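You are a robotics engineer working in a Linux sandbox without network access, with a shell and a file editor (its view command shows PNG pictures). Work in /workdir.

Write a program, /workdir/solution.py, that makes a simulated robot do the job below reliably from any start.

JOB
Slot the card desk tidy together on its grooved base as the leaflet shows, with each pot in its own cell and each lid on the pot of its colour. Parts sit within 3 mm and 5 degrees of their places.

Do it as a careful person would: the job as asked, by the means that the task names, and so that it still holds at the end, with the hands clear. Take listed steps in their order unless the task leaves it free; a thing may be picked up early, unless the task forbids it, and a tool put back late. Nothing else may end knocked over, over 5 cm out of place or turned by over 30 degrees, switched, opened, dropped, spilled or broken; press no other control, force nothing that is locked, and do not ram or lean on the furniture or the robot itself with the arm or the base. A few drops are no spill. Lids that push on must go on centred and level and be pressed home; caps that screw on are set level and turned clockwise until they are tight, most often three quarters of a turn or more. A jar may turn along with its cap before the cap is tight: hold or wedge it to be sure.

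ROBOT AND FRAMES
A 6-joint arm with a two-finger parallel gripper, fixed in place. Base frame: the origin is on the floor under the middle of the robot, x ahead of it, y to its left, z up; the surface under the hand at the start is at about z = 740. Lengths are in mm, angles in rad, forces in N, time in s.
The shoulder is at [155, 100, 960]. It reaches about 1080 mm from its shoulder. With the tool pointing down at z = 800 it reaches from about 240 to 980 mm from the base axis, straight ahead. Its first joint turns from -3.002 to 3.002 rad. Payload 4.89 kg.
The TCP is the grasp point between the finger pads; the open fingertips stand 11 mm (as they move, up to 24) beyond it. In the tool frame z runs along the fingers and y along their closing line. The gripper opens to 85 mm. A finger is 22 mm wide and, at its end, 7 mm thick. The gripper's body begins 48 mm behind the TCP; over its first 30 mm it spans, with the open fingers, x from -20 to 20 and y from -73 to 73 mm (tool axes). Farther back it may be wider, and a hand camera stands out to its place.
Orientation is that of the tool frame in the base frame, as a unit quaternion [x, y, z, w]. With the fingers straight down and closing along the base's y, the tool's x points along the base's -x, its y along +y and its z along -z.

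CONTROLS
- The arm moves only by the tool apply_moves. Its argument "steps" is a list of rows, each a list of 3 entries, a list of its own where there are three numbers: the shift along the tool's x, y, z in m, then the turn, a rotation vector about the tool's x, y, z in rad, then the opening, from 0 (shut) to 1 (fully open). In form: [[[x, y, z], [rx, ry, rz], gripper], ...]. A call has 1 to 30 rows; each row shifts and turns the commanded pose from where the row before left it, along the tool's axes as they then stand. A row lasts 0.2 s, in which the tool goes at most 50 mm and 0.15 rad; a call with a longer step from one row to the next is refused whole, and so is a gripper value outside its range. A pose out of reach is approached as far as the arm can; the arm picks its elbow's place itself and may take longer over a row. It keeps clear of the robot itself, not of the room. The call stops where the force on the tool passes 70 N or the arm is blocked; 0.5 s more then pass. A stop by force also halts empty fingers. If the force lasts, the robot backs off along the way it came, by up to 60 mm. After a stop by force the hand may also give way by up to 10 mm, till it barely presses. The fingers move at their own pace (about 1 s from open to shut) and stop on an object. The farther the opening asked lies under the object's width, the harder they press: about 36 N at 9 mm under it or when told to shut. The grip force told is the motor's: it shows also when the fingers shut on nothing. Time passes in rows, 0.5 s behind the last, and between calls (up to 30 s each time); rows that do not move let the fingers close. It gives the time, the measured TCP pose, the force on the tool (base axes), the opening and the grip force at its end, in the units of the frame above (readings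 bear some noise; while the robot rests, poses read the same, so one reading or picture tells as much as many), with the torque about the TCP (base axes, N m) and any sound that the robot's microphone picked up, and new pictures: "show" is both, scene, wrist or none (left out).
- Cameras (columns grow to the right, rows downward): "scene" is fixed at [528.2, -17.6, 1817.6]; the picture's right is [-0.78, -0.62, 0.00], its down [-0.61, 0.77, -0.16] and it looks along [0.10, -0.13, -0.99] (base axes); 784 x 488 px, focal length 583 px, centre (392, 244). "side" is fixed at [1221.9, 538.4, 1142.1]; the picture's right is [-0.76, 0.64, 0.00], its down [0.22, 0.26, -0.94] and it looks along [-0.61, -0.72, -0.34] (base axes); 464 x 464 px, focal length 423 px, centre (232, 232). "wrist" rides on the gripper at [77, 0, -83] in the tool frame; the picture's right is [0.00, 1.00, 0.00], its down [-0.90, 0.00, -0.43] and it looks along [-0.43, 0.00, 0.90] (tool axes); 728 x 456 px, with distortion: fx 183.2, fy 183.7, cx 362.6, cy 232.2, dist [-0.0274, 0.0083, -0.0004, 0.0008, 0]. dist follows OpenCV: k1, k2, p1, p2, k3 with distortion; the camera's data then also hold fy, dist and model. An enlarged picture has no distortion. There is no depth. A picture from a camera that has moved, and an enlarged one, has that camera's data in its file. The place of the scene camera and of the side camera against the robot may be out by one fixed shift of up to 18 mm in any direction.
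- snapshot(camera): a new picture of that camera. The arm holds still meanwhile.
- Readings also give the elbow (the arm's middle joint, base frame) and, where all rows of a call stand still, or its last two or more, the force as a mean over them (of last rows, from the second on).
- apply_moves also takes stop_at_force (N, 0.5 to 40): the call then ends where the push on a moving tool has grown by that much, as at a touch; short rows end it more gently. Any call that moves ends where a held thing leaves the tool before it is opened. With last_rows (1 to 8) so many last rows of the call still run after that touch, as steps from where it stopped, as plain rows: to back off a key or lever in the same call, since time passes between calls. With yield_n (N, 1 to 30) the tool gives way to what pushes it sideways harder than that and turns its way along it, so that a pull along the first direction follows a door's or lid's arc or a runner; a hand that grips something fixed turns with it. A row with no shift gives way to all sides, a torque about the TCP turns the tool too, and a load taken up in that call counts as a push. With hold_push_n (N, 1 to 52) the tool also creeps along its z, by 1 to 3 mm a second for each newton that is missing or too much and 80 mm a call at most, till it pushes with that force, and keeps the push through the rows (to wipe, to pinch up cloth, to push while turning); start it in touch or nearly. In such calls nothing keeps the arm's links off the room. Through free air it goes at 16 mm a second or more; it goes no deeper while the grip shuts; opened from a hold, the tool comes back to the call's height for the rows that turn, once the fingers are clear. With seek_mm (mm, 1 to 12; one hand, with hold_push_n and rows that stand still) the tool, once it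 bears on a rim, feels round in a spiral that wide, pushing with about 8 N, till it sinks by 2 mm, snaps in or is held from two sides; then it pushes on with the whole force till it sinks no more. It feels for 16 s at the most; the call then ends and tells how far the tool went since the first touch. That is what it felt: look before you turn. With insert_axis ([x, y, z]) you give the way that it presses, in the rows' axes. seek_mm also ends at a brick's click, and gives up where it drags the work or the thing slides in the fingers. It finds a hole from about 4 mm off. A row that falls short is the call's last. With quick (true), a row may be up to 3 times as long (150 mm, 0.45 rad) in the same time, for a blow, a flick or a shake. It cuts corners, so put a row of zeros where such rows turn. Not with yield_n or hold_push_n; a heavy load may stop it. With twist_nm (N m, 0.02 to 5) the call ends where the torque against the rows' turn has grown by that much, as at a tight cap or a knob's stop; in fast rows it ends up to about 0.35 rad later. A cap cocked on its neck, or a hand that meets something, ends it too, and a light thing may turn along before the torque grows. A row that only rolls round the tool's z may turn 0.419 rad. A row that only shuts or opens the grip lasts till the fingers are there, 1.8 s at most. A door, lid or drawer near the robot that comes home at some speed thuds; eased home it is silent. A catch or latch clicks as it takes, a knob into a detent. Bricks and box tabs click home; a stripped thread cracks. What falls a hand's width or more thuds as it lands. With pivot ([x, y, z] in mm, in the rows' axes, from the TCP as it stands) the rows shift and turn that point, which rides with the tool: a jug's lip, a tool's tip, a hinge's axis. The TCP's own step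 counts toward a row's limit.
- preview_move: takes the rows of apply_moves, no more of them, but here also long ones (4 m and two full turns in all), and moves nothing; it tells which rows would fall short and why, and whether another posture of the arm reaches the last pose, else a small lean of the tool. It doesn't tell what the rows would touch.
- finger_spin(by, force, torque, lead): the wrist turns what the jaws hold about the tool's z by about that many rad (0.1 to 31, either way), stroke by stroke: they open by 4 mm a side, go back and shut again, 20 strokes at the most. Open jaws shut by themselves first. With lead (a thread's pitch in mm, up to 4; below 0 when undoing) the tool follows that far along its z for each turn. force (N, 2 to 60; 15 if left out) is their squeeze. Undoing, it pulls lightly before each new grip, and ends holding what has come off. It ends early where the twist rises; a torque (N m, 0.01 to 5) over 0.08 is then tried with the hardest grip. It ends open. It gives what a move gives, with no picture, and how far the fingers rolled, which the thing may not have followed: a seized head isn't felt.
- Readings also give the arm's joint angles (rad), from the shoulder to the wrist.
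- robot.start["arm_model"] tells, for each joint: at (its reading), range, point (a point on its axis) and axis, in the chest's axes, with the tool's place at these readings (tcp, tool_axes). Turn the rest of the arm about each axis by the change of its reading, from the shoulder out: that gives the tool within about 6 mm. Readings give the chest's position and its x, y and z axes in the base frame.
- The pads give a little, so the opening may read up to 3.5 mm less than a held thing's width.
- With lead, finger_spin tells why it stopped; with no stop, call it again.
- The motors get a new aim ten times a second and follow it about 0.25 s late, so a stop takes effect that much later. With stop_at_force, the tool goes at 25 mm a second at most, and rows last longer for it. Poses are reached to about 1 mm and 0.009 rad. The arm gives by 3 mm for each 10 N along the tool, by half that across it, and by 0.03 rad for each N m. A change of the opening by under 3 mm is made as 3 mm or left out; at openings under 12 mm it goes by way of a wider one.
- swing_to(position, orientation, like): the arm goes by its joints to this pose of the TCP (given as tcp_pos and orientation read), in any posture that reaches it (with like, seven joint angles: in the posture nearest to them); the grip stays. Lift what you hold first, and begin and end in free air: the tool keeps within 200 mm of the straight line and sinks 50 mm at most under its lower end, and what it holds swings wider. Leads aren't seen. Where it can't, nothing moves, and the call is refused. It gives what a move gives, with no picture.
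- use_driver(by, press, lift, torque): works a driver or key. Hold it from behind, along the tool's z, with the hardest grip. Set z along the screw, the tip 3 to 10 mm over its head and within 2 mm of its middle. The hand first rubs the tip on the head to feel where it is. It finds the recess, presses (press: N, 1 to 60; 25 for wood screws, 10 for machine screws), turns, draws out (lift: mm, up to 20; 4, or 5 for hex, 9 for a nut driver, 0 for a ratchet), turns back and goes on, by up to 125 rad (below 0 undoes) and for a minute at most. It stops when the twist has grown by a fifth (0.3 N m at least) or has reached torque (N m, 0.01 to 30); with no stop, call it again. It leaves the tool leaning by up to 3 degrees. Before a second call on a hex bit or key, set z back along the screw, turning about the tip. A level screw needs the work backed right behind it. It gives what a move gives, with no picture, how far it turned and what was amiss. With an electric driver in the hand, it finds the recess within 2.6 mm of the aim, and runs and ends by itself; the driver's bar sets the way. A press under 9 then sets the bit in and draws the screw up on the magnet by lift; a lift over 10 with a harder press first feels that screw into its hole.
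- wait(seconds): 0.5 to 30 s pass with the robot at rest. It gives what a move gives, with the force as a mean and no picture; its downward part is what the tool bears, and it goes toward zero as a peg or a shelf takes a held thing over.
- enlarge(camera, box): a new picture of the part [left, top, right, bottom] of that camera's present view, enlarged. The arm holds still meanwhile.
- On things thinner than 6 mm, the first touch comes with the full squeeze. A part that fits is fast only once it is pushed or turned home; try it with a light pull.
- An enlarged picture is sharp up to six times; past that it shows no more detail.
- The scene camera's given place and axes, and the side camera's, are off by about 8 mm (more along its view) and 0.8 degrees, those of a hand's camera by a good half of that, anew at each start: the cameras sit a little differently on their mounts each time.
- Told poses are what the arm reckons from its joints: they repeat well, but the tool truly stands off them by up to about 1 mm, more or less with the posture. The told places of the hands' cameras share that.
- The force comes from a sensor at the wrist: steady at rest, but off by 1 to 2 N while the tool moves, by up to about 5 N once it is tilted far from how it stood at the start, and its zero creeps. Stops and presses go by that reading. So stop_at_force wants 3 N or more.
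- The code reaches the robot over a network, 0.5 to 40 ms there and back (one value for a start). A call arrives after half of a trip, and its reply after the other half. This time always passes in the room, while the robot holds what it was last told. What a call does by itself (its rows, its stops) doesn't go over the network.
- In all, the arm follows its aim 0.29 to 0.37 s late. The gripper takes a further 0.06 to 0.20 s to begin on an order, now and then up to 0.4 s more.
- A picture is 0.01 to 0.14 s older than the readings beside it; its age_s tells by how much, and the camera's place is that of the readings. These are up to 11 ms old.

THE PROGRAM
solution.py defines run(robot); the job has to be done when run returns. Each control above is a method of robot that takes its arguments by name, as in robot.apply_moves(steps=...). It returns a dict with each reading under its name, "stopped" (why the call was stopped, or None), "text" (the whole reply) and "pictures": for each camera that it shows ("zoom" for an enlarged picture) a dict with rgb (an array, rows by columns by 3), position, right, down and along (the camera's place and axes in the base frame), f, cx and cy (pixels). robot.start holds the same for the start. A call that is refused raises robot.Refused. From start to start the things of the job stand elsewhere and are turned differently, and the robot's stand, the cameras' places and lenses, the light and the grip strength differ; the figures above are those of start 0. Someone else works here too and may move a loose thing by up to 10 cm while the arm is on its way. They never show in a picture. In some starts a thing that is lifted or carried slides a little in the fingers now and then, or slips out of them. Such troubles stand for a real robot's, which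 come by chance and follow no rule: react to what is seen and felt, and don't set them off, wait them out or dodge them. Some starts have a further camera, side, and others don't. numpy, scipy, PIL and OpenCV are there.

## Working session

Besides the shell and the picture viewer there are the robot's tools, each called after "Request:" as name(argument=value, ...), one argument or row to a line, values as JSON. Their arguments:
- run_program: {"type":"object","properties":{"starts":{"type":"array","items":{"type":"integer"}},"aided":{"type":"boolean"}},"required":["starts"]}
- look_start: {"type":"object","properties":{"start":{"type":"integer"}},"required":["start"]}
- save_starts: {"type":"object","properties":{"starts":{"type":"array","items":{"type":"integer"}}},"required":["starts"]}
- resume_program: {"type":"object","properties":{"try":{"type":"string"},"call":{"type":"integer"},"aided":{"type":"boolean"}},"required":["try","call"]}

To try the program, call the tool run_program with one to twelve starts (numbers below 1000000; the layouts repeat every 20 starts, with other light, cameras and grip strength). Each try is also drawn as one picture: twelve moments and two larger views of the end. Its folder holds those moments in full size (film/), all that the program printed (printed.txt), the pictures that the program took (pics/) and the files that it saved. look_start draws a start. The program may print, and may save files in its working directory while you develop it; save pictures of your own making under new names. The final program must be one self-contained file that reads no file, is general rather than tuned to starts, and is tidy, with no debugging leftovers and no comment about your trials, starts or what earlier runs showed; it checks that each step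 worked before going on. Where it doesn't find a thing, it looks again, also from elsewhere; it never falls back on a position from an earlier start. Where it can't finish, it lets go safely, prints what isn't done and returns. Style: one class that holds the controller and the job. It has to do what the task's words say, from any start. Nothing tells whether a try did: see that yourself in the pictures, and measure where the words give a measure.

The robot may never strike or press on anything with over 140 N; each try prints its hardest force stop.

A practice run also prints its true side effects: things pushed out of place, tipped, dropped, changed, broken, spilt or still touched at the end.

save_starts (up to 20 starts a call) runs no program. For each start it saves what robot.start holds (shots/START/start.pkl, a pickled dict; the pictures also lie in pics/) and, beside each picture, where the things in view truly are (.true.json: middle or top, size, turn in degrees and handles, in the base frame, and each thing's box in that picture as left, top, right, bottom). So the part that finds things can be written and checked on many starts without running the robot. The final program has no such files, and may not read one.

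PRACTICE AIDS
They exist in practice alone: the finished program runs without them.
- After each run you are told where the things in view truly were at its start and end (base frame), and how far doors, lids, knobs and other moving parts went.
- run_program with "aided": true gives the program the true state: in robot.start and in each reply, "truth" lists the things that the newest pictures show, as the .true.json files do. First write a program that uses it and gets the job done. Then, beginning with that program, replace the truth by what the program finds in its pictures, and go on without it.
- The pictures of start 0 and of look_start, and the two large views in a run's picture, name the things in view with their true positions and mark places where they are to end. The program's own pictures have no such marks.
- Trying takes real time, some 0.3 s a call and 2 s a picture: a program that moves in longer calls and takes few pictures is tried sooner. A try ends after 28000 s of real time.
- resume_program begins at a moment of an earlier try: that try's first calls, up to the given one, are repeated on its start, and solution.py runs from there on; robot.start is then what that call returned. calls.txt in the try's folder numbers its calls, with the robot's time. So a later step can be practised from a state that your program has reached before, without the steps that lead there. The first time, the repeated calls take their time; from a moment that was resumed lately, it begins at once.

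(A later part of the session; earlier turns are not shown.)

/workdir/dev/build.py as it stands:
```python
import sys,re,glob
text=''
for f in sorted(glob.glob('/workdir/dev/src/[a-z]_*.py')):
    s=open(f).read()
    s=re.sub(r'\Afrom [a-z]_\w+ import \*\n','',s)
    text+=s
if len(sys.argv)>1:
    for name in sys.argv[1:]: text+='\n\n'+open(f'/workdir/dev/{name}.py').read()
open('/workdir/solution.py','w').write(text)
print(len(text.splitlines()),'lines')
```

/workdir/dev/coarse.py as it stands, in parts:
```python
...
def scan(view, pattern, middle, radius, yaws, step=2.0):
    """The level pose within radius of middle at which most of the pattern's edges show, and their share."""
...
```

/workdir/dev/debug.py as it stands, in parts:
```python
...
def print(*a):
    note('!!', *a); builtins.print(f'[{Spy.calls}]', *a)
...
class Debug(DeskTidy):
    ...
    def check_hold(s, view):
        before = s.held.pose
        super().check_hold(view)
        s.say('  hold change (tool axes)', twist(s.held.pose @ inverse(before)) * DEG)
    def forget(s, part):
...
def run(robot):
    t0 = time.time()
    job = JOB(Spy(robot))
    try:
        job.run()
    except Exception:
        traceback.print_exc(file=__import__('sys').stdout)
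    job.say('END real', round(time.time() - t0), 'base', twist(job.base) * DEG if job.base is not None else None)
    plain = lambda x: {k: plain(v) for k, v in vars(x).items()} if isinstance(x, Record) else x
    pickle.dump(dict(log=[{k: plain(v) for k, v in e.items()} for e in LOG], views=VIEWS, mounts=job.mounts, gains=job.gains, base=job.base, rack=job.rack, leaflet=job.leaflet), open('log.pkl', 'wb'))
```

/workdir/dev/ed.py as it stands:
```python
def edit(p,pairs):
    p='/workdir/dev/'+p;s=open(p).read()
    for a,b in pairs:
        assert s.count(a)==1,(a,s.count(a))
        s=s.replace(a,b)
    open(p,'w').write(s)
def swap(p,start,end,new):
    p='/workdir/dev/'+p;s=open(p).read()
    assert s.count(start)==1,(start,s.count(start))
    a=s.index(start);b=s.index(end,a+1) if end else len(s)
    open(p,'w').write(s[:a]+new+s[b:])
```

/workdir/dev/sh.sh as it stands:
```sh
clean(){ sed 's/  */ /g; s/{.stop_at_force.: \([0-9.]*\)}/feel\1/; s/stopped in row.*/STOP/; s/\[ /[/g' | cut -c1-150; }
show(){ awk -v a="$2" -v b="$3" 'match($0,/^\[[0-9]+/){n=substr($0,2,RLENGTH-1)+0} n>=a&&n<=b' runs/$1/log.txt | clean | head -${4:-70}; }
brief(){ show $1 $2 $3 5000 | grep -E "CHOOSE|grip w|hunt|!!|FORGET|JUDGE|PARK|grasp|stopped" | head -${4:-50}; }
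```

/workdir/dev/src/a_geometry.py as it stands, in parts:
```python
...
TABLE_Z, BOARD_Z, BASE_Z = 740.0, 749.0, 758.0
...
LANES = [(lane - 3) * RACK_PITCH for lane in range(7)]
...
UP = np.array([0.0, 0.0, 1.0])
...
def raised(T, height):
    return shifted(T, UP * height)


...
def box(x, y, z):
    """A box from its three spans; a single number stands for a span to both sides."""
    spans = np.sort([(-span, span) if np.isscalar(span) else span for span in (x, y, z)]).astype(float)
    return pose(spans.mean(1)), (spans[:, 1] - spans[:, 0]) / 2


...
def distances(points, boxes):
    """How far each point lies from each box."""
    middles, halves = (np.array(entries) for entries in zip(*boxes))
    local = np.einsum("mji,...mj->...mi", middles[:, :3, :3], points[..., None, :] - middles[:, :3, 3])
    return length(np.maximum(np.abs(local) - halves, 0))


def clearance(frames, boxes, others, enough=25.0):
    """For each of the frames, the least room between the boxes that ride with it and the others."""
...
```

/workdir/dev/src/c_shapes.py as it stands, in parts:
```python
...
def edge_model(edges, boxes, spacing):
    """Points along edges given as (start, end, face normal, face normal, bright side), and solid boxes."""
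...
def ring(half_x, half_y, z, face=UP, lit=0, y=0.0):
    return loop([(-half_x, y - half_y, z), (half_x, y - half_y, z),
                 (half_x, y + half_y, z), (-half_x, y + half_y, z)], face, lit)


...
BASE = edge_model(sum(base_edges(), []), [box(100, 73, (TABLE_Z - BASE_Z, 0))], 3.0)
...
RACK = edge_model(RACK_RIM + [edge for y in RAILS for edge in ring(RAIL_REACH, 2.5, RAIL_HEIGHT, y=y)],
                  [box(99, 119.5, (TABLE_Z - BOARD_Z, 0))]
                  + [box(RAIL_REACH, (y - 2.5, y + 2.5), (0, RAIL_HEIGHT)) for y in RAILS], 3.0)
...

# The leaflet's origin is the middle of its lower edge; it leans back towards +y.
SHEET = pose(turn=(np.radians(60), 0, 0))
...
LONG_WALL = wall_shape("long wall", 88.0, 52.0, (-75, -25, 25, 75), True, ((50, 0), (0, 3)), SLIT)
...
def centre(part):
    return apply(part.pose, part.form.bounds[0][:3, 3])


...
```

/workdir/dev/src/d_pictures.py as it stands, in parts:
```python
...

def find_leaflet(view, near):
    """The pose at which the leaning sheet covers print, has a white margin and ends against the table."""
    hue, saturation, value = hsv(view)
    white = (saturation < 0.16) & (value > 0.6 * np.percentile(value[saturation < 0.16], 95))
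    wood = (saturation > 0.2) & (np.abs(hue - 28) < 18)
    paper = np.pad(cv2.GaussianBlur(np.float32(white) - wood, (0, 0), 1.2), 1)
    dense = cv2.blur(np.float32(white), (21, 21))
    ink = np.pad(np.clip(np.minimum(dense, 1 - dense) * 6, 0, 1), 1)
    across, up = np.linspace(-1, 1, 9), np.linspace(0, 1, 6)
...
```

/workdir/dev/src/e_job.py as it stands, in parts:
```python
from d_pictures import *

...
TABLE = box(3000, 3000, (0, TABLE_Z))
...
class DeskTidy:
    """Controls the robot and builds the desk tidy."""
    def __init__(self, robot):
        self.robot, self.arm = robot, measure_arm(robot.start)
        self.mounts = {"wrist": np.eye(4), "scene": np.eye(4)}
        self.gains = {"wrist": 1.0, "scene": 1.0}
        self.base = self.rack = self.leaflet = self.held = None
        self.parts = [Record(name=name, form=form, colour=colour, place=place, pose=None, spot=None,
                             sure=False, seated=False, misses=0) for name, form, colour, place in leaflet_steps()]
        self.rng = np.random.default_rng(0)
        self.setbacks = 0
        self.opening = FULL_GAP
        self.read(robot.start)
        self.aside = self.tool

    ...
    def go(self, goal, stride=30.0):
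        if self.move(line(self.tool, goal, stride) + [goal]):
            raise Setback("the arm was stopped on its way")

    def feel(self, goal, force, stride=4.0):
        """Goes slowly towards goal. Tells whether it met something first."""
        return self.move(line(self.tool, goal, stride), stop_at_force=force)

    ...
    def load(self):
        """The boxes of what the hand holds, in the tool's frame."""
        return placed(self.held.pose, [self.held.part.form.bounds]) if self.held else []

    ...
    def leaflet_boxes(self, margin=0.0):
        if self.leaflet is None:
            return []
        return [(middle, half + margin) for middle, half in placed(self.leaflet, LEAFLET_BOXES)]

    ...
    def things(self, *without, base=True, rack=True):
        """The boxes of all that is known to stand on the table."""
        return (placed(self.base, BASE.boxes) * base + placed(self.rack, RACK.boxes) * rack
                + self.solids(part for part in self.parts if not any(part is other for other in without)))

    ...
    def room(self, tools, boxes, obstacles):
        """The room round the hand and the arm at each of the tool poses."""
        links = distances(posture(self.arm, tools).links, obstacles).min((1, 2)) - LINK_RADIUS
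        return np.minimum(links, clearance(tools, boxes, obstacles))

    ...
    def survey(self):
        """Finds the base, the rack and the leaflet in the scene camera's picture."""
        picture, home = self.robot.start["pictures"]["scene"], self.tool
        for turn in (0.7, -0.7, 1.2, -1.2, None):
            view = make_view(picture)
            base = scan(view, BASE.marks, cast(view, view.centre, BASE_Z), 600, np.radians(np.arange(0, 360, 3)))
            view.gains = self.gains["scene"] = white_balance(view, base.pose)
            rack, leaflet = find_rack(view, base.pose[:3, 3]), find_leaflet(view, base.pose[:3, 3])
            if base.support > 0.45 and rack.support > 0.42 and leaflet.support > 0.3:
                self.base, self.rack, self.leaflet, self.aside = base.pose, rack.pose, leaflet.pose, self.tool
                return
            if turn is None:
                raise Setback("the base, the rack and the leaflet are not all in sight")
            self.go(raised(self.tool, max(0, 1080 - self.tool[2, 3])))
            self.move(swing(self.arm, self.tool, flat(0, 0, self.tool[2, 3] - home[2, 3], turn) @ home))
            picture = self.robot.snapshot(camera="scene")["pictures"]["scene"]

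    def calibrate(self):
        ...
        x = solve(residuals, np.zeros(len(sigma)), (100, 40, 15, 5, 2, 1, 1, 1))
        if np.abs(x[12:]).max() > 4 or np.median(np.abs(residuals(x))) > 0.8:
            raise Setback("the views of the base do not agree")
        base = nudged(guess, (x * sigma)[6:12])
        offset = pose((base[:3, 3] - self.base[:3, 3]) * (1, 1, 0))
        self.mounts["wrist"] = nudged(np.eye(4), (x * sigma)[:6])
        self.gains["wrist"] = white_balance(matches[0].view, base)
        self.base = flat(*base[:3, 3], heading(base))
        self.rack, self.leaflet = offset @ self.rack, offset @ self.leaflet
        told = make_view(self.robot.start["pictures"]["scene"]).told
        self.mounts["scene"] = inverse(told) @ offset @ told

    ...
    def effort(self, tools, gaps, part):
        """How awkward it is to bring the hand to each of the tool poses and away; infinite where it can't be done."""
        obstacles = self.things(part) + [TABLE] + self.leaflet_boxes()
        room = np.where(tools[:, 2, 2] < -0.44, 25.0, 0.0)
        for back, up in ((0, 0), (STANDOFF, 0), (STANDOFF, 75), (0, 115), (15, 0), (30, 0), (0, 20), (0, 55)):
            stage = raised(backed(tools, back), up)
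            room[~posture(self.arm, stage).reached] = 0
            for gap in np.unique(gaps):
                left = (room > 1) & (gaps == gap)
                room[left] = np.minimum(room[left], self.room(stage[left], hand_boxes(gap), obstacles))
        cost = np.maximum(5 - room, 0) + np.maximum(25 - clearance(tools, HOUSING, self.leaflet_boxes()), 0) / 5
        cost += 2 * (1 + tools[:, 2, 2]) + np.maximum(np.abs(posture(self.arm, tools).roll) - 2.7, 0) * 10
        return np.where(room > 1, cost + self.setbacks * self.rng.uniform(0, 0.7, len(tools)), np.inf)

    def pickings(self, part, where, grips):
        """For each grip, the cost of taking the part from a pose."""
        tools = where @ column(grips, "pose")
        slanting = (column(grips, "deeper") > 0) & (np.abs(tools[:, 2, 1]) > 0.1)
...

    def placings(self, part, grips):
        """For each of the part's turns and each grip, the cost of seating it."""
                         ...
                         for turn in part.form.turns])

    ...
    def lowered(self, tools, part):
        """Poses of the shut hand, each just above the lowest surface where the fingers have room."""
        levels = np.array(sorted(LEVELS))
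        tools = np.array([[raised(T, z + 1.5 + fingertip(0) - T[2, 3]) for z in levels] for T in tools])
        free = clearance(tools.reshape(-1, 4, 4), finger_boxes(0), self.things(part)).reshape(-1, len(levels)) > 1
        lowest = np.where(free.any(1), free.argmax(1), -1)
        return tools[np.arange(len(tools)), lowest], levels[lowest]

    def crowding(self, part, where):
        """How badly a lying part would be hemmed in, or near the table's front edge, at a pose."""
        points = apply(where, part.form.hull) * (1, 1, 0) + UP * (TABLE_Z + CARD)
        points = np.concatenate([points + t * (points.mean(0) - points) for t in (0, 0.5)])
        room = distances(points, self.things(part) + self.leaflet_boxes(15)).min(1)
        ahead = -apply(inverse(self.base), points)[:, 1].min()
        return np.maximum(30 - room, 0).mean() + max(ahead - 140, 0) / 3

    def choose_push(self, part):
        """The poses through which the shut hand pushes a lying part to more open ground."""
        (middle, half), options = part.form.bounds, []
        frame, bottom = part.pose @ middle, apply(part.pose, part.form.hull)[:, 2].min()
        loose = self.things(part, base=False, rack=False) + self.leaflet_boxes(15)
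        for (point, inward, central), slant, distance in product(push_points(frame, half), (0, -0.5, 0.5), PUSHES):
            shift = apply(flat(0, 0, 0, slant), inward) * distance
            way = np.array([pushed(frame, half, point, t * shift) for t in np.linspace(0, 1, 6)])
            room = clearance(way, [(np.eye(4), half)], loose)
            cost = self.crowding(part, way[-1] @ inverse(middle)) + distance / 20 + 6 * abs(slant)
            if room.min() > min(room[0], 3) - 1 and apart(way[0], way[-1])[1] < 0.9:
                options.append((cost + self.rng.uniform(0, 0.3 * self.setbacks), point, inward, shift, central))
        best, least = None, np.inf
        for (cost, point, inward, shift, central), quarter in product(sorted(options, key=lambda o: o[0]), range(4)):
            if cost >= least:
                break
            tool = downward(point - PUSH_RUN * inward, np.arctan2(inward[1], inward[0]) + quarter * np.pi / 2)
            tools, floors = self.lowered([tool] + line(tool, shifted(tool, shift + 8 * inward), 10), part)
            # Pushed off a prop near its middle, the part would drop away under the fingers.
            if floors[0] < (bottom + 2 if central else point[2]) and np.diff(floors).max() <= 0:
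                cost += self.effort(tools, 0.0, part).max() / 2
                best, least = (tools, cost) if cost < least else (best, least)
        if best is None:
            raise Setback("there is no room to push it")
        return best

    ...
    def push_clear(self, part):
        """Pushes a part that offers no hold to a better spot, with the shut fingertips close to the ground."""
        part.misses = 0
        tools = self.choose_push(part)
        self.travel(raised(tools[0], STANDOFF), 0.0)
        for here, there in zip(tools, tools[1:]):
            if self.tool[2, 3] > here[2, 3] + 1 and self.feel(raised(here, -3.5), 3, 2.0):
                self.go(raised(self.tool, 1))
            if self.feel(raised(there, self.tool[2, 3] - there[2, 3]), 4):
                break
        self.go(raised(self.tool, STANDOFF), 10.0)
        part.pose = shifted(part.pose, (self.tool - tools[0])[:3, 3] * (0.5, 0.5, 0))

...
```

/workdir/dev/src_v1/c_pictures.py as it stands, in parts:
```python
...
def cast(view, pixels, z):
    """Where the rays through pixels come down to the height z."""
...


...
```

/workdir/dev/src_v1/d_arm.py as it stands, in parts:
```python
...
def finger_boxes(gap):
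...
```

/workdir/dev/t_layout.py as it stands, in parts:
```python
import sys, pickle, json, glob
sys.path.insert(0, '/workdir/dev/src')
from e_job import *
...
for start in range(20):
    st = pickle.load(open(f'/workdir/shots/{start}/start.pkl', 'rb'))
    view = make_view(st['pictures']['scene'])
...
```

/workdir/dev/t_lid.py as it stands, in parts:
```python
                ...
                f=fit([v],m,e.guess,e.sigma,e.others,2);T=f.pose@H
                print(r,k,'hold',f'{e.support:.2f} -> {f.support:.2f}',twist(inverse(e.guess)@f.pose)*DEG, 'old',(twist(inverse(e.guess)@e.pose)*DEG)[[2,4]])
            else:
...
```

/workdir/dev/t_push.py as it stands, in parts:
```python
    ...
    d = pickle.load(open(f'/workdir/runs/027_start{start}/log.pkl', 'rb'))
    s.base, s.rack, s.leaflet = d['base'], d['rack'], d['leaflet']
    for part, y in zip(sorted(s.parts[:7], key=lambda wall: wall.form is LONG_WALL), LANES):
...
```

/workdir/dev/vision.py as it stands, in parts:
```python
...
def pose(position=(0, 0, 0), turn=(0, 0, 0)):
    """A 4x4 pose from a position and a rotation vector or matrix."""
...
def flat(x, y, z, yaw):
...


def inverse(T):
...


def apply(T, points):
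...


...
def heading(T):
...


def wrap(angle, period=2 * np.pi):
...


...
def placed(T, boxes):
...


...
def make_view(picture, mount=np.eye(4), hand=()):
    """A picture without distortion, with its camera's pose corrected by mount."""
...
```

```bash
cd /workdir; cat > dev/t_board.py <<'EOF'
import sys, pickle, time
sys.path.insert(0, '/workdir/dev/src')
from e_job import *
np.set_printoptions(precision=0, suppress=True)
for start in range(20):
    st = pickle.load(open(f'/workdir/shots/{start}/start.pkl', 'rb'))
    view = make_view(st['pictures']['scene'])
    base = scan(view, BASE.marks, cast(view, view.centre, BASE_Z), 600, np.radians(np.arange(0, 360, 3))).pose
    t = time.time(); res = []
    for hx, hy in ([(150, 118), (152, 120), (150, 120), (154, 118), (148, 116)] if start < 5 else [(151, 119)]):
        f = scan(view, edge_model(ring(hx, hy, 0, lit=1), [], 20.0), base[:3, 3] - 9 * UP, 450, np.radians(np.arange(0, 180, 2)))
        res.append(f'{f.support:.2f}')
    T = inverse(base) @ f.pose
    print(start, res, T[:2, 3], round(np.degrees(wrap(2 * heading(T)) / 2)), round(time.time() - t, 1))
EOF
python3 dev/t_board.py
```

```text
0 ['0.63', '0.61', '0.55', '0.73', '0.62'] [289. -45.] -8 2.4
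1 ['0.60', '0.73', '0.60', '0.75', '0.56'] [310.  16.] 3 2.5
2 ['0.82', '0.82', '0.76', '0.89', '0.66'] [289.   9.] -3 2.3
3 ['0.78', '0.83', '0.79', '0.92', '0.56'] [288.  18.] 2 2.4
4 ['0.77', '0.85', '0.74', '0.94', '0.64'] [293. 101.] 12 2.5
5 ['0.71'] [293.  53.] 4 0.5
6 ['0.76'] [286. -12.] -4 0.5
7 ['0.84'] [295.  -1.] -4 0.5
8 ['0.72'] [300.  41.] 4 0.4
9 ['0.73'] [304. -52.] -9 0.5
10 ['0.83'] [277. -21.] -4 0.5
11 ['0.55'] [288. -39.] -5 0.5
12 ['0.73'] [281.  -3.] -6 0.4
13 ['0.64'] [307.  33.] 1 0.5
14 ['0.78'] [316.  35.] 7 0.4
15 ['0.59'] [276.   3.] 1 0.4
16 ['0.76'] [297.  94.] 11 0.4
17 ['0.93'] [296.  50.] 2 0.5
18 ['0.70'] [290.   9.] -1 0.5
19 ['0.82'] [310.  25.] -1 0.5
```

```bash
cd /workdir; cat > /tmp/p3.py <<'EOF'
import sys; sys.path.insert(0, '/workdir/dev')
from ed import *
edit('src/c_shapes.py', [('''# The leaflet's origin''', '''# The board on which some of the pots and lids stand.
BOARD = edge_model(ring(155, 119, 0, lit=1), [box(155, 119, (TABLE_Z - BOARD_Z, 0))], 20.0)

# The leaflet's origin''')])
edit('src/d_pictures.py', [('''def find_leaflet(view, near):''', '''def find_board(view, near):
    """The boxes of the pots' board; none if it is not seen."""
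    found = scan(view, BOARD, np.array([*near[:2], BOARD_Z]), 450, np.radians(np.arange(0, 180, 2)))
    return placed(found.pose, BOARD.boxes) * bool(found.support > 0.45)


def find_leaflet(view, near):''')])
edit('src/e_job.py', [
('''        self.base = self.rack = self.leaflet = self.held = None
''', '''        self.base = self.rack = self.leaflet = self.held = None
        self.board = []
'''),
('''leaflet.pose, self.tool
                return
''', '''leaflet.pose, self.tool
                self.board = find_board(view, base.pose[:3, 3])
                return
'''),
('''        self.rack, self.leaflet = offset @ self.rack, offset @ self.leaflet
''', '''        self.rack, self.leaflet, self.board = offset @ self.rack, offset @ self.leaflet, placed(offset, self.board)
'''),
('''        obstacles = self.things(part) + [TABLE] + self.leaflet_boxes()
''', '''        obstacles = self.things(part) + self.board + [TABLE] + self.leaflet_boxes()
'''),
('''        free = clearance(tools.reshape(-1, 4, 4), finger_boxes(0), self.things(part)).reshape(-1, len(levels)) > 1
''', '''        room = clearance(tools.reshape(-1, 4, 4), finger_boxes(0), self.things(part) + self.board)
        free = room.reshape(-1, len(levels)) > 1
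'''),
('''        room = distances(points, self.things(part) + self.leaflet_boxes(15)).min(1)
''', '''        room = distances(points, self.things(part) + self.board + self.leaflet_boxes(15)).min(1)
'''),
('''        loose = self.things(part, base=False, rack=False) + self.leaflet_boxes(15)
''', '''        loose = self.things(part, base=False, rack=False) + self.leaflet_boxes(15)
        loose += [b for b in placed(self.base, BASE.boxes) + placed(self.rack, RACK.boxes[:1]) + self.board
                  if clearance(frame[None], [(np.eye(4), half)], [b])[0] > 3]
'''),
('''                self.go(raised(self.tool, 1))
''', '''                self.go(raised(self.tool, 1.4))
'''), ('if self.tool[2, 3] > here[2, 3] + 1 and', 'if self.tool[2, 3] > here[2, 3] + 1.5 and')])
edit('debug.py', [("leaflet=job.leaflet)", "leaflet=job.leaflet, board=job.board)")])
edit('resume.py', [("    return s", "    s.board = d.get('board') or find_board(make_view(robot.start['pictures']['scene'], s.mounts['scene']), s.base[:3, 3])\n    return s")])
EOF
python3 /tmp/p3.py; sed -i "s/^    s.base, s.rack, s.leaflet = d\['base'\], d\['rack'\], d\['leaflet'\]/&; s.board = find_board(make_view(s.robot.start['pictures']['scene'], d['mounts']['scene']), s.base[:3, 3])/" dev/t_push.py; python3 dev/t_push.py; cat dev/t_dry.py | head -30
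```

```text
back long wall [ 860.1 -179.9  752.6] [ 0.   0.9 -0.4] base axes [ 6.1 88.8 -5.4] rack axes [239.8  92.2   3.6] crowd 14.60664974237589
 from [ 79.2 -10.8 -39.7] z 758.0 shift part axes [-21.6   3.6  50.7] base axes [ 21.3  47.6 -18. ] 0.6 s
short wall 1 [706.9 124.4 747.6] [ 0.  -1.  -0.2] base axes [-209.7 -137.3  -10.3] rack axes [  30.  -134.    -1.4] crowd 21.266260619258073
 from [80.   6.   1.5] z 740.0 shift part axes [-83.  -0.  -0.] base axes [83.  -0.1  0. ] 0.8 s
"""Kinematic dry run: perfect perception, no physics."""
import sys,time;sys.path[:0]=['/workdir/dev/src','/workdir/dev']
from t_plan import *
import e_job
def why(arm,tools):
    c,a,f=wrist_axes(arm,tools[:,:3,3],tools[:,:3,2]);far=length(c+arm.link*f-arm.aside*a-arm.foot)
    return f"[far{far.max()-arm.upper-arm.fore:.0f} b{np.arctan2(-a[:,0],a[:,1]).min():.2f} in{(length((c-arm.foot)[:,:2])-arm.aside).min():.0f} r{np.abs(posture(arm,tools).roll).max():.2f}]"
class Dry(DeskTidy):
    rows=0
    def move(s,poses,gap=None,**g):
        if gap is not None: s.opening=gap; s.gap=max(gap,s.width)if gap<s.width+1 else gap
        s.gripping=True; s.rows+=len(poses)
        bad=~posture(s.arm,np.array(poses)).reached
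        if bad.any(): s.notes.append(f'unreached{bad.sum()}/{len(bad)}@{sys._getframe(1).f_code.co_name}'+why(s.arm,np.array(poses)[bad]))
        s.tool=poses[-1]; return False
    def look(s,*a,**k): return Record(screens=[],pose=s.tool@CAMERA)
    def measure(s,p,v): p.sure=True; return True
    def check_hold(s,v): pass
    def socket(s,p,v): return s.base@p.place
    def track(s,v,f,*a): return f
    def follow(s,f,st): s.visit(f[:3,3],200,height=50); return f
    def locate(s,p):
        vs=[];p.spot=centre(p)
        for _ in range(4): vs.append(s.visit(np.array([*centre(p)[:2],768]),100,vs,height=30))
        p.sure=True;p.spot=None
    def choose_grip(s,p):
        g=super().choose_grip(p); s.width=g.width
        s.notes.append(f'{p.name[:4]}:{g.cost:.0f}'+(f'w{g.width:.0f}' if g.width>20 else '')+f'/{np.degrees(np.arccos(-(p.pose@g.pose)[2,2])):.0f}'); return g
    def draw_in(s):
        a=s.tool;y=apply(inverse(s.base),apply(a,s.held.pose[:3,3]))[1];super().draw_in()
```

```bash
cd /workdir; cp -r dev/src dev/src_v6; python3 dev/build.py debug exp4
```

```text
1925 lines
```

Request:
run_program(
  starts=[4,5,6,7],
  aided=true,
)

```text
start 4: the program ran to its end; ended at 1412 s after 675 calls; force stops 0; side effects: none; picture: runs/034_start4/film.png
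truly, at the start (base frame, mm): grooved base middle [455.0, 483.0, 749.0], turned -101.0 degrees; long card wall middle [527.0, 722.0, 775.0], turned -90.0 degrees; long card wall middle [561.0, 722.0, 775.0], turned -90.0 degrees; long card wall middle [595.0, 722.0, 775.0], turned -90.0 degrees; short card wall middle [391.0, 722.0, 770.0], turned -90.0 degrees; short card wall middle [425.0, 722.0, 770.0], turned -90.0 degrees; short card wall middle [459.0, 722.0, 770.0], turned -90.0 degrees; short card wall middle [493.0, 722.0, 770.0], turned -90.0 degrees; teal card pot middle [391.0, -36.0, 786.0], turned 36.0 degrees; orange card pot middle [644.0, 334.0, 783.0], turned 74.0 degrees; blue card pot middle [493.0, 220.0, 778.0], turned -89.0 degrees; blue card lid middle [459.0, 322.0, 762.0], turned -110.0 degrees; red card pot middle [501.0, -74.0, 769.0], turned -135.0 degrees; red card lid middle [566.0, 299.0, 762.0], turned -6.0 degrees; yellow card pot middle [300.0, 408.0, 769.0], turned 120.0 degrees; yellow card lid middle [507.0, 119.0, 762.0], turned 70.0 degrees
truly, at the end (base frame, mm): grooved base middle [455.0, 483.0, 749.0], turned -101.0 degrees; long card wall middle [526.0, 693.0, 837.0], turned -180.0 degrees; long card wall middle [560.0, 722.0, 775.0], turned -90.0 degrees; long card wall middle [594.0, 722.0, 775.0], turned -90.0 degrees; short card wall middle [390.0, 722.0, 770.0], turned -90.0 degrees; short card wall middle [424.0, 722.0, 770.0], turned -90.0 degrees; short card wall middle [458.0, 722.0, 770.0], turned -90.0 degrees; short card wall middle [492.0, 722.0, 770.0], turned -90.0 degrees; teal card pot middle [391.0, -36.0, 786.0], turned 36.0 degrees; orange card pot middle [644.0, 334.0, 783.0], turned 74.0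 degrees; blue card pot middle [493.0, 220.0, 778.0], turned -89.0 degrees; blue card lid middle [459.0, 322.0, 762.0], turned -110.0 degrees; red card pot middle [501.0, -74.0, 769.0], turned -135.0 degrees; red card lid middle [566.0, 299.0, 762.0], turned -6.0 degrees; yellow card pot middle [300.0, 408.0, 769.0], turned 120.0 degrees; yellow card lid middle [507.0, 119.0, 762.0], turned 70.0 degrees
[52] (let go: way)
[54] back long wall: it slipped out of the fingers
[76] back long wall: it offers no hold where it lay
[99] back long wall: it offers no hold where it lay
[146] back long wall: it needs another hold
[164] back long wall: it is no longer where it was
[203] back long wall: it needs another hold
[240] back long wall: it needs another hold
[300] back long wall: it needs another hold
[318] back long wall: it is no longer where it was
[371] back long wall: it needs another hold
[387] back long wall: it is no longer where it was
[433] back long wall: it needs another hold
[471] back long wall: it needs another hold
[508] back long wall: it needs another hold
[555] back long wall: it needs another hold
[674] back long wall: it needs another hold
[674] gave up on the back long wall
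[675] Not in place: back long wall, middle long wall, front long wall, short wall 1, short wall 2, short wall 3, short wall 4, blue pot, orange pot, teal pot, green pot, yellow pot, red pot, green lid, yellow lid, red lid, blue lid

start 5: the program ran to its end; ended at 999 s after 509 calls; force stops 0; side effects: none; picture: runs/034_start5/film.png
truly, at the start (base frame, mm): grooved base middle [730.0, -129.0, 749.0], turned -140.0 degrees; long card wall middle [962.0, 6.0, 775.0], turned -139.0 degrees; long card wall middle [984.0, -20.0, 775.0], turned -139.0 degrees; long card wall middle [1006.0, -45.0, 775.0], turned -139.0 degrees; short card wall middle [873.0, 109.0, 770.0], turned -139.0 degrees; short card wall middle [895.0, 83.0, 770.0], turned -139.0 degrees; short card wall middle [917.0, 58.0, 770.0], turned -139.0 degrees; short card wall middle [940.0, 32.0, 770.0], turned -139.0 degrees; teal card pot middle [320.0, -456.0, 786.0], turned 167.0 degrees; orange card pot middle [740.0, -521.0, 779.0], turned -80.0 degrees; blue card pot middle [575.0, -335.0, 778.0], turned -134.0 degrees; blue card lid middle [407.0, -430.0, 762.0], turned 71.0 degrees; red card pot middle [529.0, -535.0, 778.0], turned 133.0 degrees; red card lid middle [483.0, -186.0, 753.0], turned 76.0 degrees; yellow card pot middle [412.0, -251.0, 769.0], turned 60.0 degrees; yellow card lid middle [515.0, -439.0, 762.0], turned -57.0 degrees
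truly, at the end (base frame, mm): grooved base middle [729.0, -130.0, 749.0], turned -140.0 degrees; long card wall middle [762.0, -167.0, 774.0], turned -140.0 degrees; long card wall middle [729.0, -129.0, 774.0], turned 40.0 degrees; long card wall middle [697.0, -91.0, 774.0], turned -140.0 degrees; short card wall middle [786.0, -81.0, 779.0], turned -50.0 degrees; short card wall middle [748.0, -113.0, 779.0], turned -50.0 degrees; short card wall middle [710.0, -145.0, 779.0], turned 130.0 degrees; short card wall middle [672.0, -178.0, 779.0], turned 130.0 degrees; teal card pot middle [783.0, -116.0, 804.0], turned -50.0 degrees; orange card pot middle [745.0, -148.0, 797.0], turned -50.0 degrees; blue card pot middle [706.0, -181.0, 787.0], turned -49.0 degrees; blue card lid middle [706.0, -181.0, 823.0], turned -139.0 degrees; red card pot middle [751.0, -77.0, 787.0], turned 41.0 degrees; red card lid middle [751.0, -77.0, 823.0], turned -49.0 degrees; yellow card pot middle [714.0, -111.0, 787.0], turned -50.0 degrees; yellow card lid middle [713.0, -111.0, 823.0], turned -140.0 degrees
[66] (let go: way)
[68] middle long wall: it slipped out of the fingers
[176] (let go: hover)
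[178] short wall 3: it slipped out of the fingers
[236] orange pot: the fingers met something
[254] (let go: way)
[256] orange pot: it slipped out of the fingers
[509] The desk tidy is complete.

start 6: the program ran to its end; ended at 1187 s after 621 calls; force stops 0; side effects: none; picture: runs/034_start6/film.png
truly, at the start (base frame, mm): grooved base middle [782.0, -121.0, 749.0], turned -130.0 degrees; long card wall middle [985.0, 30.0, 775.0], turned -131.0 degrees; long card wall middle [1011.0, 8.0, 775.0], turned -131.0 degrees; long card wall middle [1037.0, -15.0, 775.0], turned -131.0 degrees; short card wall middle [883.0, 119.0, 770.0], turned -131.0 degrees; short card wall middle [908.0, 97.0, 770.0], turned -131.0 degrees; short card wall middle [934.0, 74.0, 770.0], turned -131.0 degrees; short card wall middle [960.0, 52.0, 770.0], turned -131.0 degrees; teal card pot middle [511.0, -426.0, 795.0], turned 27.0 degrees; orange card pot middle [512.0, -155.0, 779.0], turned 70.0 degrees; blue card pot middle [610.0, -299.0, 778.0], turned -134.0 degrees; blue card lid middle [533.0, -327.0, 762.0], turned 180.0 degrees; red card pot middle [703.0, -458.0, 769.0], turned -178.0 degrees; red card lid middle [430.0, -231.0, 753.0], turned 9.0 degrees; yellow card pot middle [697.0, -259.0, 778.0], turned -174.0 degrees; yellow card lid middle [371.0, -279.0, 753.0], turned 144.0 degrees
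truly, at the end (base frame, mm): grooved base middle [779.0, -124.0, 749.0], turned -131.0 degrees; long card wall middle [817.0, -157.0, 774.0], turned 49.0 degrees; long card wall middle [779.0, -124.0, 774.0], turned -131.0 degrees; long card wall middle [741.0, -91.0, 774.0], turned -131.0 degrees; short card wall middle [828.0, -67.0, 779.0], turned 139.0 degrees; short card wall middle [795.0, -105.0, 779.0], turned 139.0 degrees; short card wall middle [763.0, -143.0, 779.0], turned 139.0 degrees; short card wall middle [730.0, -181.0, 779.0], turned 139.0 degrees; teal card pot middle [831.0, -102.0, 804.0], turned -130.0 degrees; orange card pot middle [798.0, -141.0, 797.0], turned -130.0 degrees; blue card pot middle [765.0, -179.0, 787.0], turned 50.0 degrees; blue card lid middle [766.0, -179.0, 823.0], turned 50.0 degrees; red card pot middle [793.0, -69.0, 787.0], turned -131.0 degrees; red card lid middle [793.0, -69.0, 823.0], turned 139.0 degrees; yellow card pot middle [761.0, -107.0, 787.0], turned -41.0 degrees; yellow card lid middle [762.0, -107.0, 823.0], turned -131.0 degrees
[51] (let go: hover)
[53] back long wall: it slipped out of the fingers
[145] (let go: hover)
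[147] short wall 1: it slipped out of the fingers
[188] (let go: hover)
[190] short wall 2: it slipped out of the fingers
[215] (let go: hover)
[217] short wall 3: it slipped out of the fingers
[262] blue pot: it slipped out of the fingers
[385] (let go: way)
[387] yellow pot: it slipped out of the fingers
[459] (let go: way)
[461] green lid: it slipped out of the fingers
[512] (let go: hover)
[514] yellow lid: it slipped out of the fingers
[566] (let go: way)
[568] red lid: it slipped out of the fingers
[621] The desk tidy is complete.

start 7: the program ran to its end; ended at 1820 s after 1194 calls; force stops 0; side effects: none; picture: runs/034_start7/film.png
truly, at the start (base frame, mm): grooved base middle [670.0, -142.0, 749.0], turned -131.0 degrees; long card wall middle [894.0, 8.0, 775.0], turned -138.0 degrees; long card wall middle [917.0, -17.0, 775.0], turned -138.0 degrees; long card wall middle [940.0, -42.0, 775.0], turned -138.0 degrees; short card wall middle [803.0, 109.0, 770.0], turned -138.0 degrees; short card wall middle [826.0, 84.0, 770.0], turned -138.0 degrees; short card wall middle [848.0, 59.0, 770.0], turned -138.0 degrees; short card wall middle [871.0, 34.0, 770.0], turned -138.0 degrees; teal card pot middle [290.0, -318.0, 786.0], turned -2.0 degrees; orange card pot middle [735.0, -270.0, 779.0], turned -57.0 degrees; blue card pot middle [504.0, -334.0, 778.0], turned -134.0 degrees; blue card lid middle [637.0, 10.0, 753.0], turned -23.0 degrees; red card pot middle [551.0, -285.0, 778.0], turned -145.0 degrees; red card lid middle [590.0, -402.0, 762.0], turned -112.0 degrees; yellow card pot middle [556.0, -572.0, 769.0], turned -45.0 degrees; yellow card lid middle [433.0, -532.0, 762.0], turned -130.0 degrees
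truly, at the end (base frame, mm): grooved base middle [670.0, -142.0, 749.0], turned -131.0 degrees; long card wall middle [870.0, -14.0, 837.0], turned 132.0 degrees; long card wall middle [917.0, -17.0, 775.0], turned -138.0 degrees; long card wall middle [940.0, -42.0, 775.0], turned -138.0 degrees; short card wall middle [803.0, 109.0, 770.0], turned -138.0 degrees; short card wall middle [826.0, 84.0, 770.0], turned -138.0 degrees; short card wall middle [848.0, 59.0, 770.0], turned -138.0 degrees; short card wall middle [871.0, 33.0, 770.0], turned -138.0 degrees; teal card pot middle [290.0, -318.0, 786.0], turned -2.0 degrees; orange card pot middle [742.0, -277.0, 779.0], turned -54.0 degrees; blue card pot middle [504.0, -334.0, 778.0], turned -134.0 degrees; blue card lid middle [637.0, 10.0, 753.0], turned -23.0 degrees; red card pot middle [499.0, -246.0, 778.0], turned -140.0 degrees; red card lid middle [590.0, -402.0, 762.0], turned -112.0 degrees; yellow card pot middle [556.0, -572.0, 769.0], turned -45.0 degrees; yellow card lid middle [433.0, -532.0, 762.0], turned -130.0 degrees
[54] (let go: hover)
[56] back long wall: it slipped out of the fingers
[78] back long wall: it offers no hold where it lay
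[101] back long wall: it offers no hold where it lay
[129] back long wall: it offers no hold where it lay
[152] back long wall: it offers no hold where it lay
[243] back long wall: it needs another hold
[258] back long wall: it is no longer where it was
[307] back long wall: it needs another hold
[406] back long wall: it needs another hold
[523] back long wall: it does not go in
[630] back long wall: it does not go in
[725] back long wall: it does not go in
[829] back long wall: it does not go in
[924] back long wall: it does not go in
[1009] back long wall: it does not go in
[1106] back long wall: it does not go in
[1106] gave up on the back long wall
[1194] Not in place: back long wall, middle long wall, front long wall, short wall 1, short wall 2, short wall 3, short wall 4, blue pot, orange pot, teal pot, green pot, yellow pot, red pot, green lid, yellow lid, red lid, blue lid
```

```bash
cd /workdir; . dev/sh.sh; show 034_start4 54 675 5000 | grep -E "CHOOSE|PUSH|grip w|!!|PARK|grasp|hold change" | sed 's/back long wall//; s/(tool axes)//' | cut -c1-125 | head -75
```

```text
!! : it slipped out of the fingers
[65 t111 c30] CHOOSE  at [560.92 463.32 742.09] up [0. 1. -0.01] yaw 84
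[65 t111 c34] PUSH from (part axes) [-105. -0.64 -23.4 ] z [740. 740.] shift in base axes [-52.75 -5.17 0. ]
!! : it offers no hold where it lay
[88 t167 c52] CHOOSE  at [570.73 508.25 741.93] up [0. 1. -0.] yaw 80
[88 t167 c58] PUSH from (part axes) [79.2 -0.55 -43. ] z [740. 740.] shift in base axes [20.68 47.89 0. ]
!! : it offers no hold where it lay
[121 t248 c77] CHOOSE  at [602.02 487.05 741.89] up [0. 1. 0.] yaw 79
[121 t248 c89] grip w 52.0 [-38.34 23.29 26. ] z [0.5 -0.87 0. ] x [0.87 0.5 -0. ] tilt 30
[130 t298 c90] grasp [-0.1 0.25 0.83 -0.11 -0.01 -0.1 ] gap 52.1 17.2 F [-0.8, -0.5, -0.8]
[131 t299 c90] PARK
[135 t313 c93] hold change  [0.29 -0.59 0.15 -0.02 0.08 0.16]
!! : it needs another hold
[161 t352 c109] CHOOSE  at [529.72 723.62 837.04] up [-1. 0.03 0. ] yaw 176
[161 t352 c116] grip w 3.0 [-54.96 0. 0.9 ] z [0.5 -0. 0.87] x [-0.87 -0. 0.5 ] tilt 60
!! : it is no longer where it was
[177 t400 c131] CHOOSE  at [518.95 723.34 836.79] up [-1. -0.09 0. ] yaw 1
[177 t400 c137] grip w 3.0 [-57.61 0. 10.79] z [0.77 -0. 0.64] x [-0.64 -0. 0.77] tilt 40
[182 t431 c137] grasp [-0.02 0.29 0.79 -0.01 0.23 -0.07] gap 2.8 22.3 F [-0.1, -0.4, -0.7]
[183 t433 c137] PARK
[187 t441 c140] hold change  [-0. -0.63 -0.01 -0.1 0. -0.07]
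!! : it needs another hold
[218 t490 c155] CHOOSE  at [526.19 720.4 837.15] up [-1. 0.01 0. ] yaw 176
[218 t490 c162] grip w 3.0 [-57.61 0. 1.79] z [0.77 -0. 0.64] x [-0.64 -0. 0.77] tilt 40
[224 t518 c162] grasp [0.13 -0.12 0.65 0.08 0.12 -0.34] gap 2.8 21.3 F [-0.7, -1.1, -0.6]
[225 t520 c162] PARK
[229 t529 c165] hold change  [-0.01 -0.91 0.01 -0.03 -0. -0.08]
!! : it needs another hold
[263 t579 c183] CHOOSE  at [533.52 697.07 836.74] up [-1. 0.09 0. ] yaw 179
[263 t579 c191] grip w 3.0 [-56.38 0. 1.18] z [0.64 -0. 0.77] x [-0.77 -0. 0.64] tilt 50
[268 t608 c191] grasp [0.26 0.45 0.32 0.21 0.19 0.19] gap 2.8 21.5 F [0.0, -2.2, -0.9]
[269 t610 c191] PARK
[273 t619 c194] hold change  [-0. -0.69 -0. -0.23 0. -0.11]
!! : it needs another hold
[315 t675 c208] CHOOSE  at [533.52 696.7 836.53] up [-1. 0.09 0. ] yaw 179
[315 t675 c216] grip w 3.0 [-54.96 0. 0.9 ] z [0.5 -0. 0.87] x [-0.87 -0. 0.5 ] tilt 60
!! : it is no longer where it was
[331 t723 c230] CHOOSE  at [518.3 697.48 836.87] up [-1. -0.09 0. ] yaw 1
[331 t723 c237] grip w 3.0 [-56.38 0. 1.18] z [0.64 -0. 0.77] x [-0.77 -0. 0.64] tilt 50
[337 t757 c237] grasp [0.29 0.51 -0.07 -0.38 0.03 -0.01] gap 3.1 22.0 F [-0.7, -1.7, -1.1]
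[338 t758 c237] PARK
[342 t768 c240] hold change  [0.03 -0.73 0.02 -0.17 -0. -0.04]
!! : it needs another hold
[384 t825 c257] CHOOSE  at [523.25 722.18 837.16] up [-1. -0.03 0. ] yaw 4
[384 t825 c264] grip w 3.0 [-56.38 0. 1.18] z [0.64 -0. 0.77] x [-0.77 -0. 0.64] tilt 50
!! : it is no longer where it was
[413 t904 c282] CHOOSE  at [518.45 723.36 836.89] up [-1. -0.09 0. ] yaw 2
[413 t904 c289] grip w 3.0 [-56.38 0. 10.18] z [0.64 -0. 0.77] x [-0.77 -0. 0.64] tilt 50
[418 t937 c289] grasp [-0.15 0.03 0.24 -0.2 0.11 0.1 ] gap 2.8 22.5 F [0.4, -1.3, -0.5]
[419 t939 c289] PARK
[423 t948 c292] hold change  [0.01 -0.48 0.01 -0.04 -0. 0.03]
!! : it needs another hold
[450 t989 c310] CHOOSE  at [533.13 722.22 836.9 ] up [-1. 0.09 0. ] yaw 179
[450 t989 c317] grip w 3.0 [-54.96 0. 0.9 ] z [0.5 -0. 0.87] x [-0.87 -0. 0.5 ] tilt 60
[456 t1023 c317] grasp [0.25 0.36 -0.15 0.01 -0.16 0.06] gap 2.8 21.9 F [-0.5, -1.5, 0.0]
[457 t1025 c318] PARK
[461 t1034 c321] hold change  [0.02 -0.67 0.01 -0.12 -0. -0. ]
!! : it needs another hold
[486 t1070 c335] CHOOSE  at [533.2 721.83 836.93] up [-1. 0.09 0. ] yaw 179
[486 t1070 c342] grip w 3.0 [-56.38 0. 10.18] z [0.64 0. 0.77] x [0.77 0. -0.64] tilt 50
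[491 t1098 c342] grasp [0.33 0.18 0.51 -0.1 -0.17 -0.1 ] gap 2.8 22.6 F [-0.6, -1.8, -0.7]
[492 t1100 c342] PARK
[496 t1109 c345] hold change  [0. -0.37 -0. -0.06 0. -0.12]
!! : it needs another hold
[526 t1158 c360] CHOOSE  at [518.32 722.35 836.75] up [-1. -0.09 0. ] yaw 1
[526 t1158 c367] grip w 3.0 [-7.61 -0. 10.79] z [0.77 0. 0.64] x [0.64 -0. -0.77] tilt 40
[533 t1194 c367] grasp [-0.39 -0.91 -0.02 -0.23 -0.04 -0.01] gap 3.1 22.4 F [-1.1, -1.2, -0.5]
[534 t1195 c367] PARK
[538 t1204 c370] hold change  [0. -0.47 -0. -0.06 0. -0.11]
!! : it needs another hold
[580 t1268 c386] CHOOSE  at [533.5 721.67 836.74] up [-1. 0.09 0. ] yaw 180
[580 t1268 c393] grip w 3.0 [-56.38 0. 10.18] z [0.64 -0. 0.77] x [-0.77 -0. 0.64] tilt 50
[586 t1300 c393] grasp [0.08 0.65 0.52 0.24 -0.02 -0.01] gap 3.1 22.6 F [-0.9, -2.0, -0.4]
[587 t1301 c393] PARK
[591 t1310 c396] hold change  [0.02 -0.3 0.01 -0.55 -0. -0.31]
```

```bash
cd /workdir; cat > dev/t_end.py <<'EOF'
import sys, pickle, time, os
sys.path.insert(0, '/workdir/dev/src'); os.chdir('/tmp')
from e_job import *
np.set_printoptions(precision=2, suppress=True, linewidth=170)
def setup(run, start, name):
    s = DeskTidy(Record(start=pickle.load(open(f'/workdir/shots/{start}/start.pkl', 'rb'))))
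    d = pickle.load(open(f'/workdir/runs/{run}_start{start}/log.pkl', 'rb'))
    s.base, s.rack, s.leaflet, s.board = d['base'], d['rack'], d['leaflet'], d['board']
    for part, y in zip(sorted(s.parts[:7], key=lambda wall: wall.form is LONG_WALL), LANES):
        part.pose, part.sure = s.rack @ flat(0, y, 0), True
    for part in s.parts:
        if part.name == name: break
        part.pose, part.seated = s.base @ part.place, True
    return s, d, part
if __name__ == '__main__':
    s, d, part = setup('034', int(sys.argv[1]), 'back long wall')
    grips = part.form.grips
    part.pose = None
    seating = s.placings(part, grips).min(0)
    for e in [e for e in d['log'] if e['caller'] == 'search' and abs(e['pose'][2, 0]) > 0.9][1::2][:6]:
        part.pose = e['pose']
        taking = s.pickings(part, part.pose, grips)
        total = taking + seating
        k = total.argmin()
        print('rack axes', apply(inverse(s.rack), centre(part)), 'slots towards', (inverse(s.rack) @ part.pose)[:3, 2], 'takeable', np.isfinite(taking).sum(), 'min', taking.min().round(1), 'direct', np.isfinite(total).sum(), total.min().round(1), grips[k].pose[:3, 3], grips[k].pose[:3, 2], taking[k].round(1), seating[k].round(1))
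    print('seatable', [(g.pose[:3, 3].round().tolist(), round(float(np.degrees(np.arcsin(g.pose[0, 2])))), round(float(g.pose[2, 0]), 1), round(float(c), 1)) for g, c in zip(grips, seating) if np.isfinite(c) and abs(g.pose[0, 2]) > 0.6 and g.pose[0, 3] * g.pose[0, 2] < 0 and g.pose[0, 3] < -40])
EOF
python3 dev/t_end.py 4
```

```text
rack axes [-1.86 37.66 88.04] slots towards [-1.   -0.01  0.  ] takeable 107 min 2.8 direct 0 inf [57.61  0.   41.21] [-0.77 -0.   -0.64] inf 0.7
rack axes [-1.57 26.87 87.8 ] slots towards [-1. -0.  0.] takeable 88 min 2.8 direct 0 inf [57.61  0.   41.21] [-0.77 -0.   -0.64] inf 0.7
rack axes [ 1.35 34.13 88.15] slots towards [-1. -0.  0.] takeable 107 min 2.8 direct 0 inf [57.61  0.   41.21] [-0.77 -0.   -0.64] inf 0.7
rack axes [24.69 41.47 87.74] slots towards [-1.   -0.01  0.  ] takeable 107 min 2.8 direct 0 inf [57.61  0.   41.21] [-0.77 -0.   -0.64] inf 0.7
rack axes [25.06 41.45 87.5 ] slots towards [-1. -0.  0.] takeable 107 min 2.8 direct 0 inf [57.61  0.   41.21] [-0.77 -0.   -0.64] inf 0.7
rack axes [24.27 26.24 87.87] slots towards [-1.   -0.01  0.  ] takeable 88 min 2.8 direct 0 inf [57.61  0.   41.21] [-0.77 -0.   -0.64] inf 0.7
seatable [([-58.0, 0.0, 41.0], 50, -0.8, 0.7), ([-58.0, 0.0, 50.0], 50, -0.8, 0.7), ([-58.0, 0.0, 65.0], 50, -0.8, 0.7), ([-56.0, 0.0, 42.0], 40, -0.6, 0.5), ([-56.0, 0.0, 51.0], 40, -0.6, 0.5), ([-56.0, 0.0, 66.0], 40, -0.6, 0.5), ([-56.0, 0.0, 42.0], 40, 0.6, 0.5), ([-56.0, 0.0, 51.0], 40, 0.6, 0.5), ([-56.0, 0.0, 66.0], 40, 0.6, 0.5), ([-58.0, 0.0, 41.0], 50, 0.8, 0.7), ([-58.0, 0.0, 50.0], 50, 0.8, 0.7), ([-58.0, 0.0, 65.0], 50, 0.8, 0.7), ([-88.0, 0.0, 41.0], 50, -0.8, 0.7), ([-88.0, 0.0, 50.0], 50, -0.8, 0.7), ([-88.0, 0.0, 65.0], 50, -0.8, 0.7), ([-86.0, 0.0, 42.0], 40, -0.6, 0.5), ([-86.0, 0.0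, 51.0], 40, -0.6, 0.5), ([-86.0, 0.0, 66.0], 40, -0.6, 0.5), ([-86.0, 0.0, 42.0], 40, 0.6, 0.5), ([-86.0, 0.0, 51.0], 40, 0.6, 0.5), ([-86.0, 0.0, 66.0], 40, 0.6, 0.5), ([-88.0, 0.0, 41.0], 50, 0.8, 0.7), ([-88.0, 0.0, 50.0], 50, 0.8, 0.7), ([-88.0, 0.0, 65.0], 50, 0.8, 0.7)]
```

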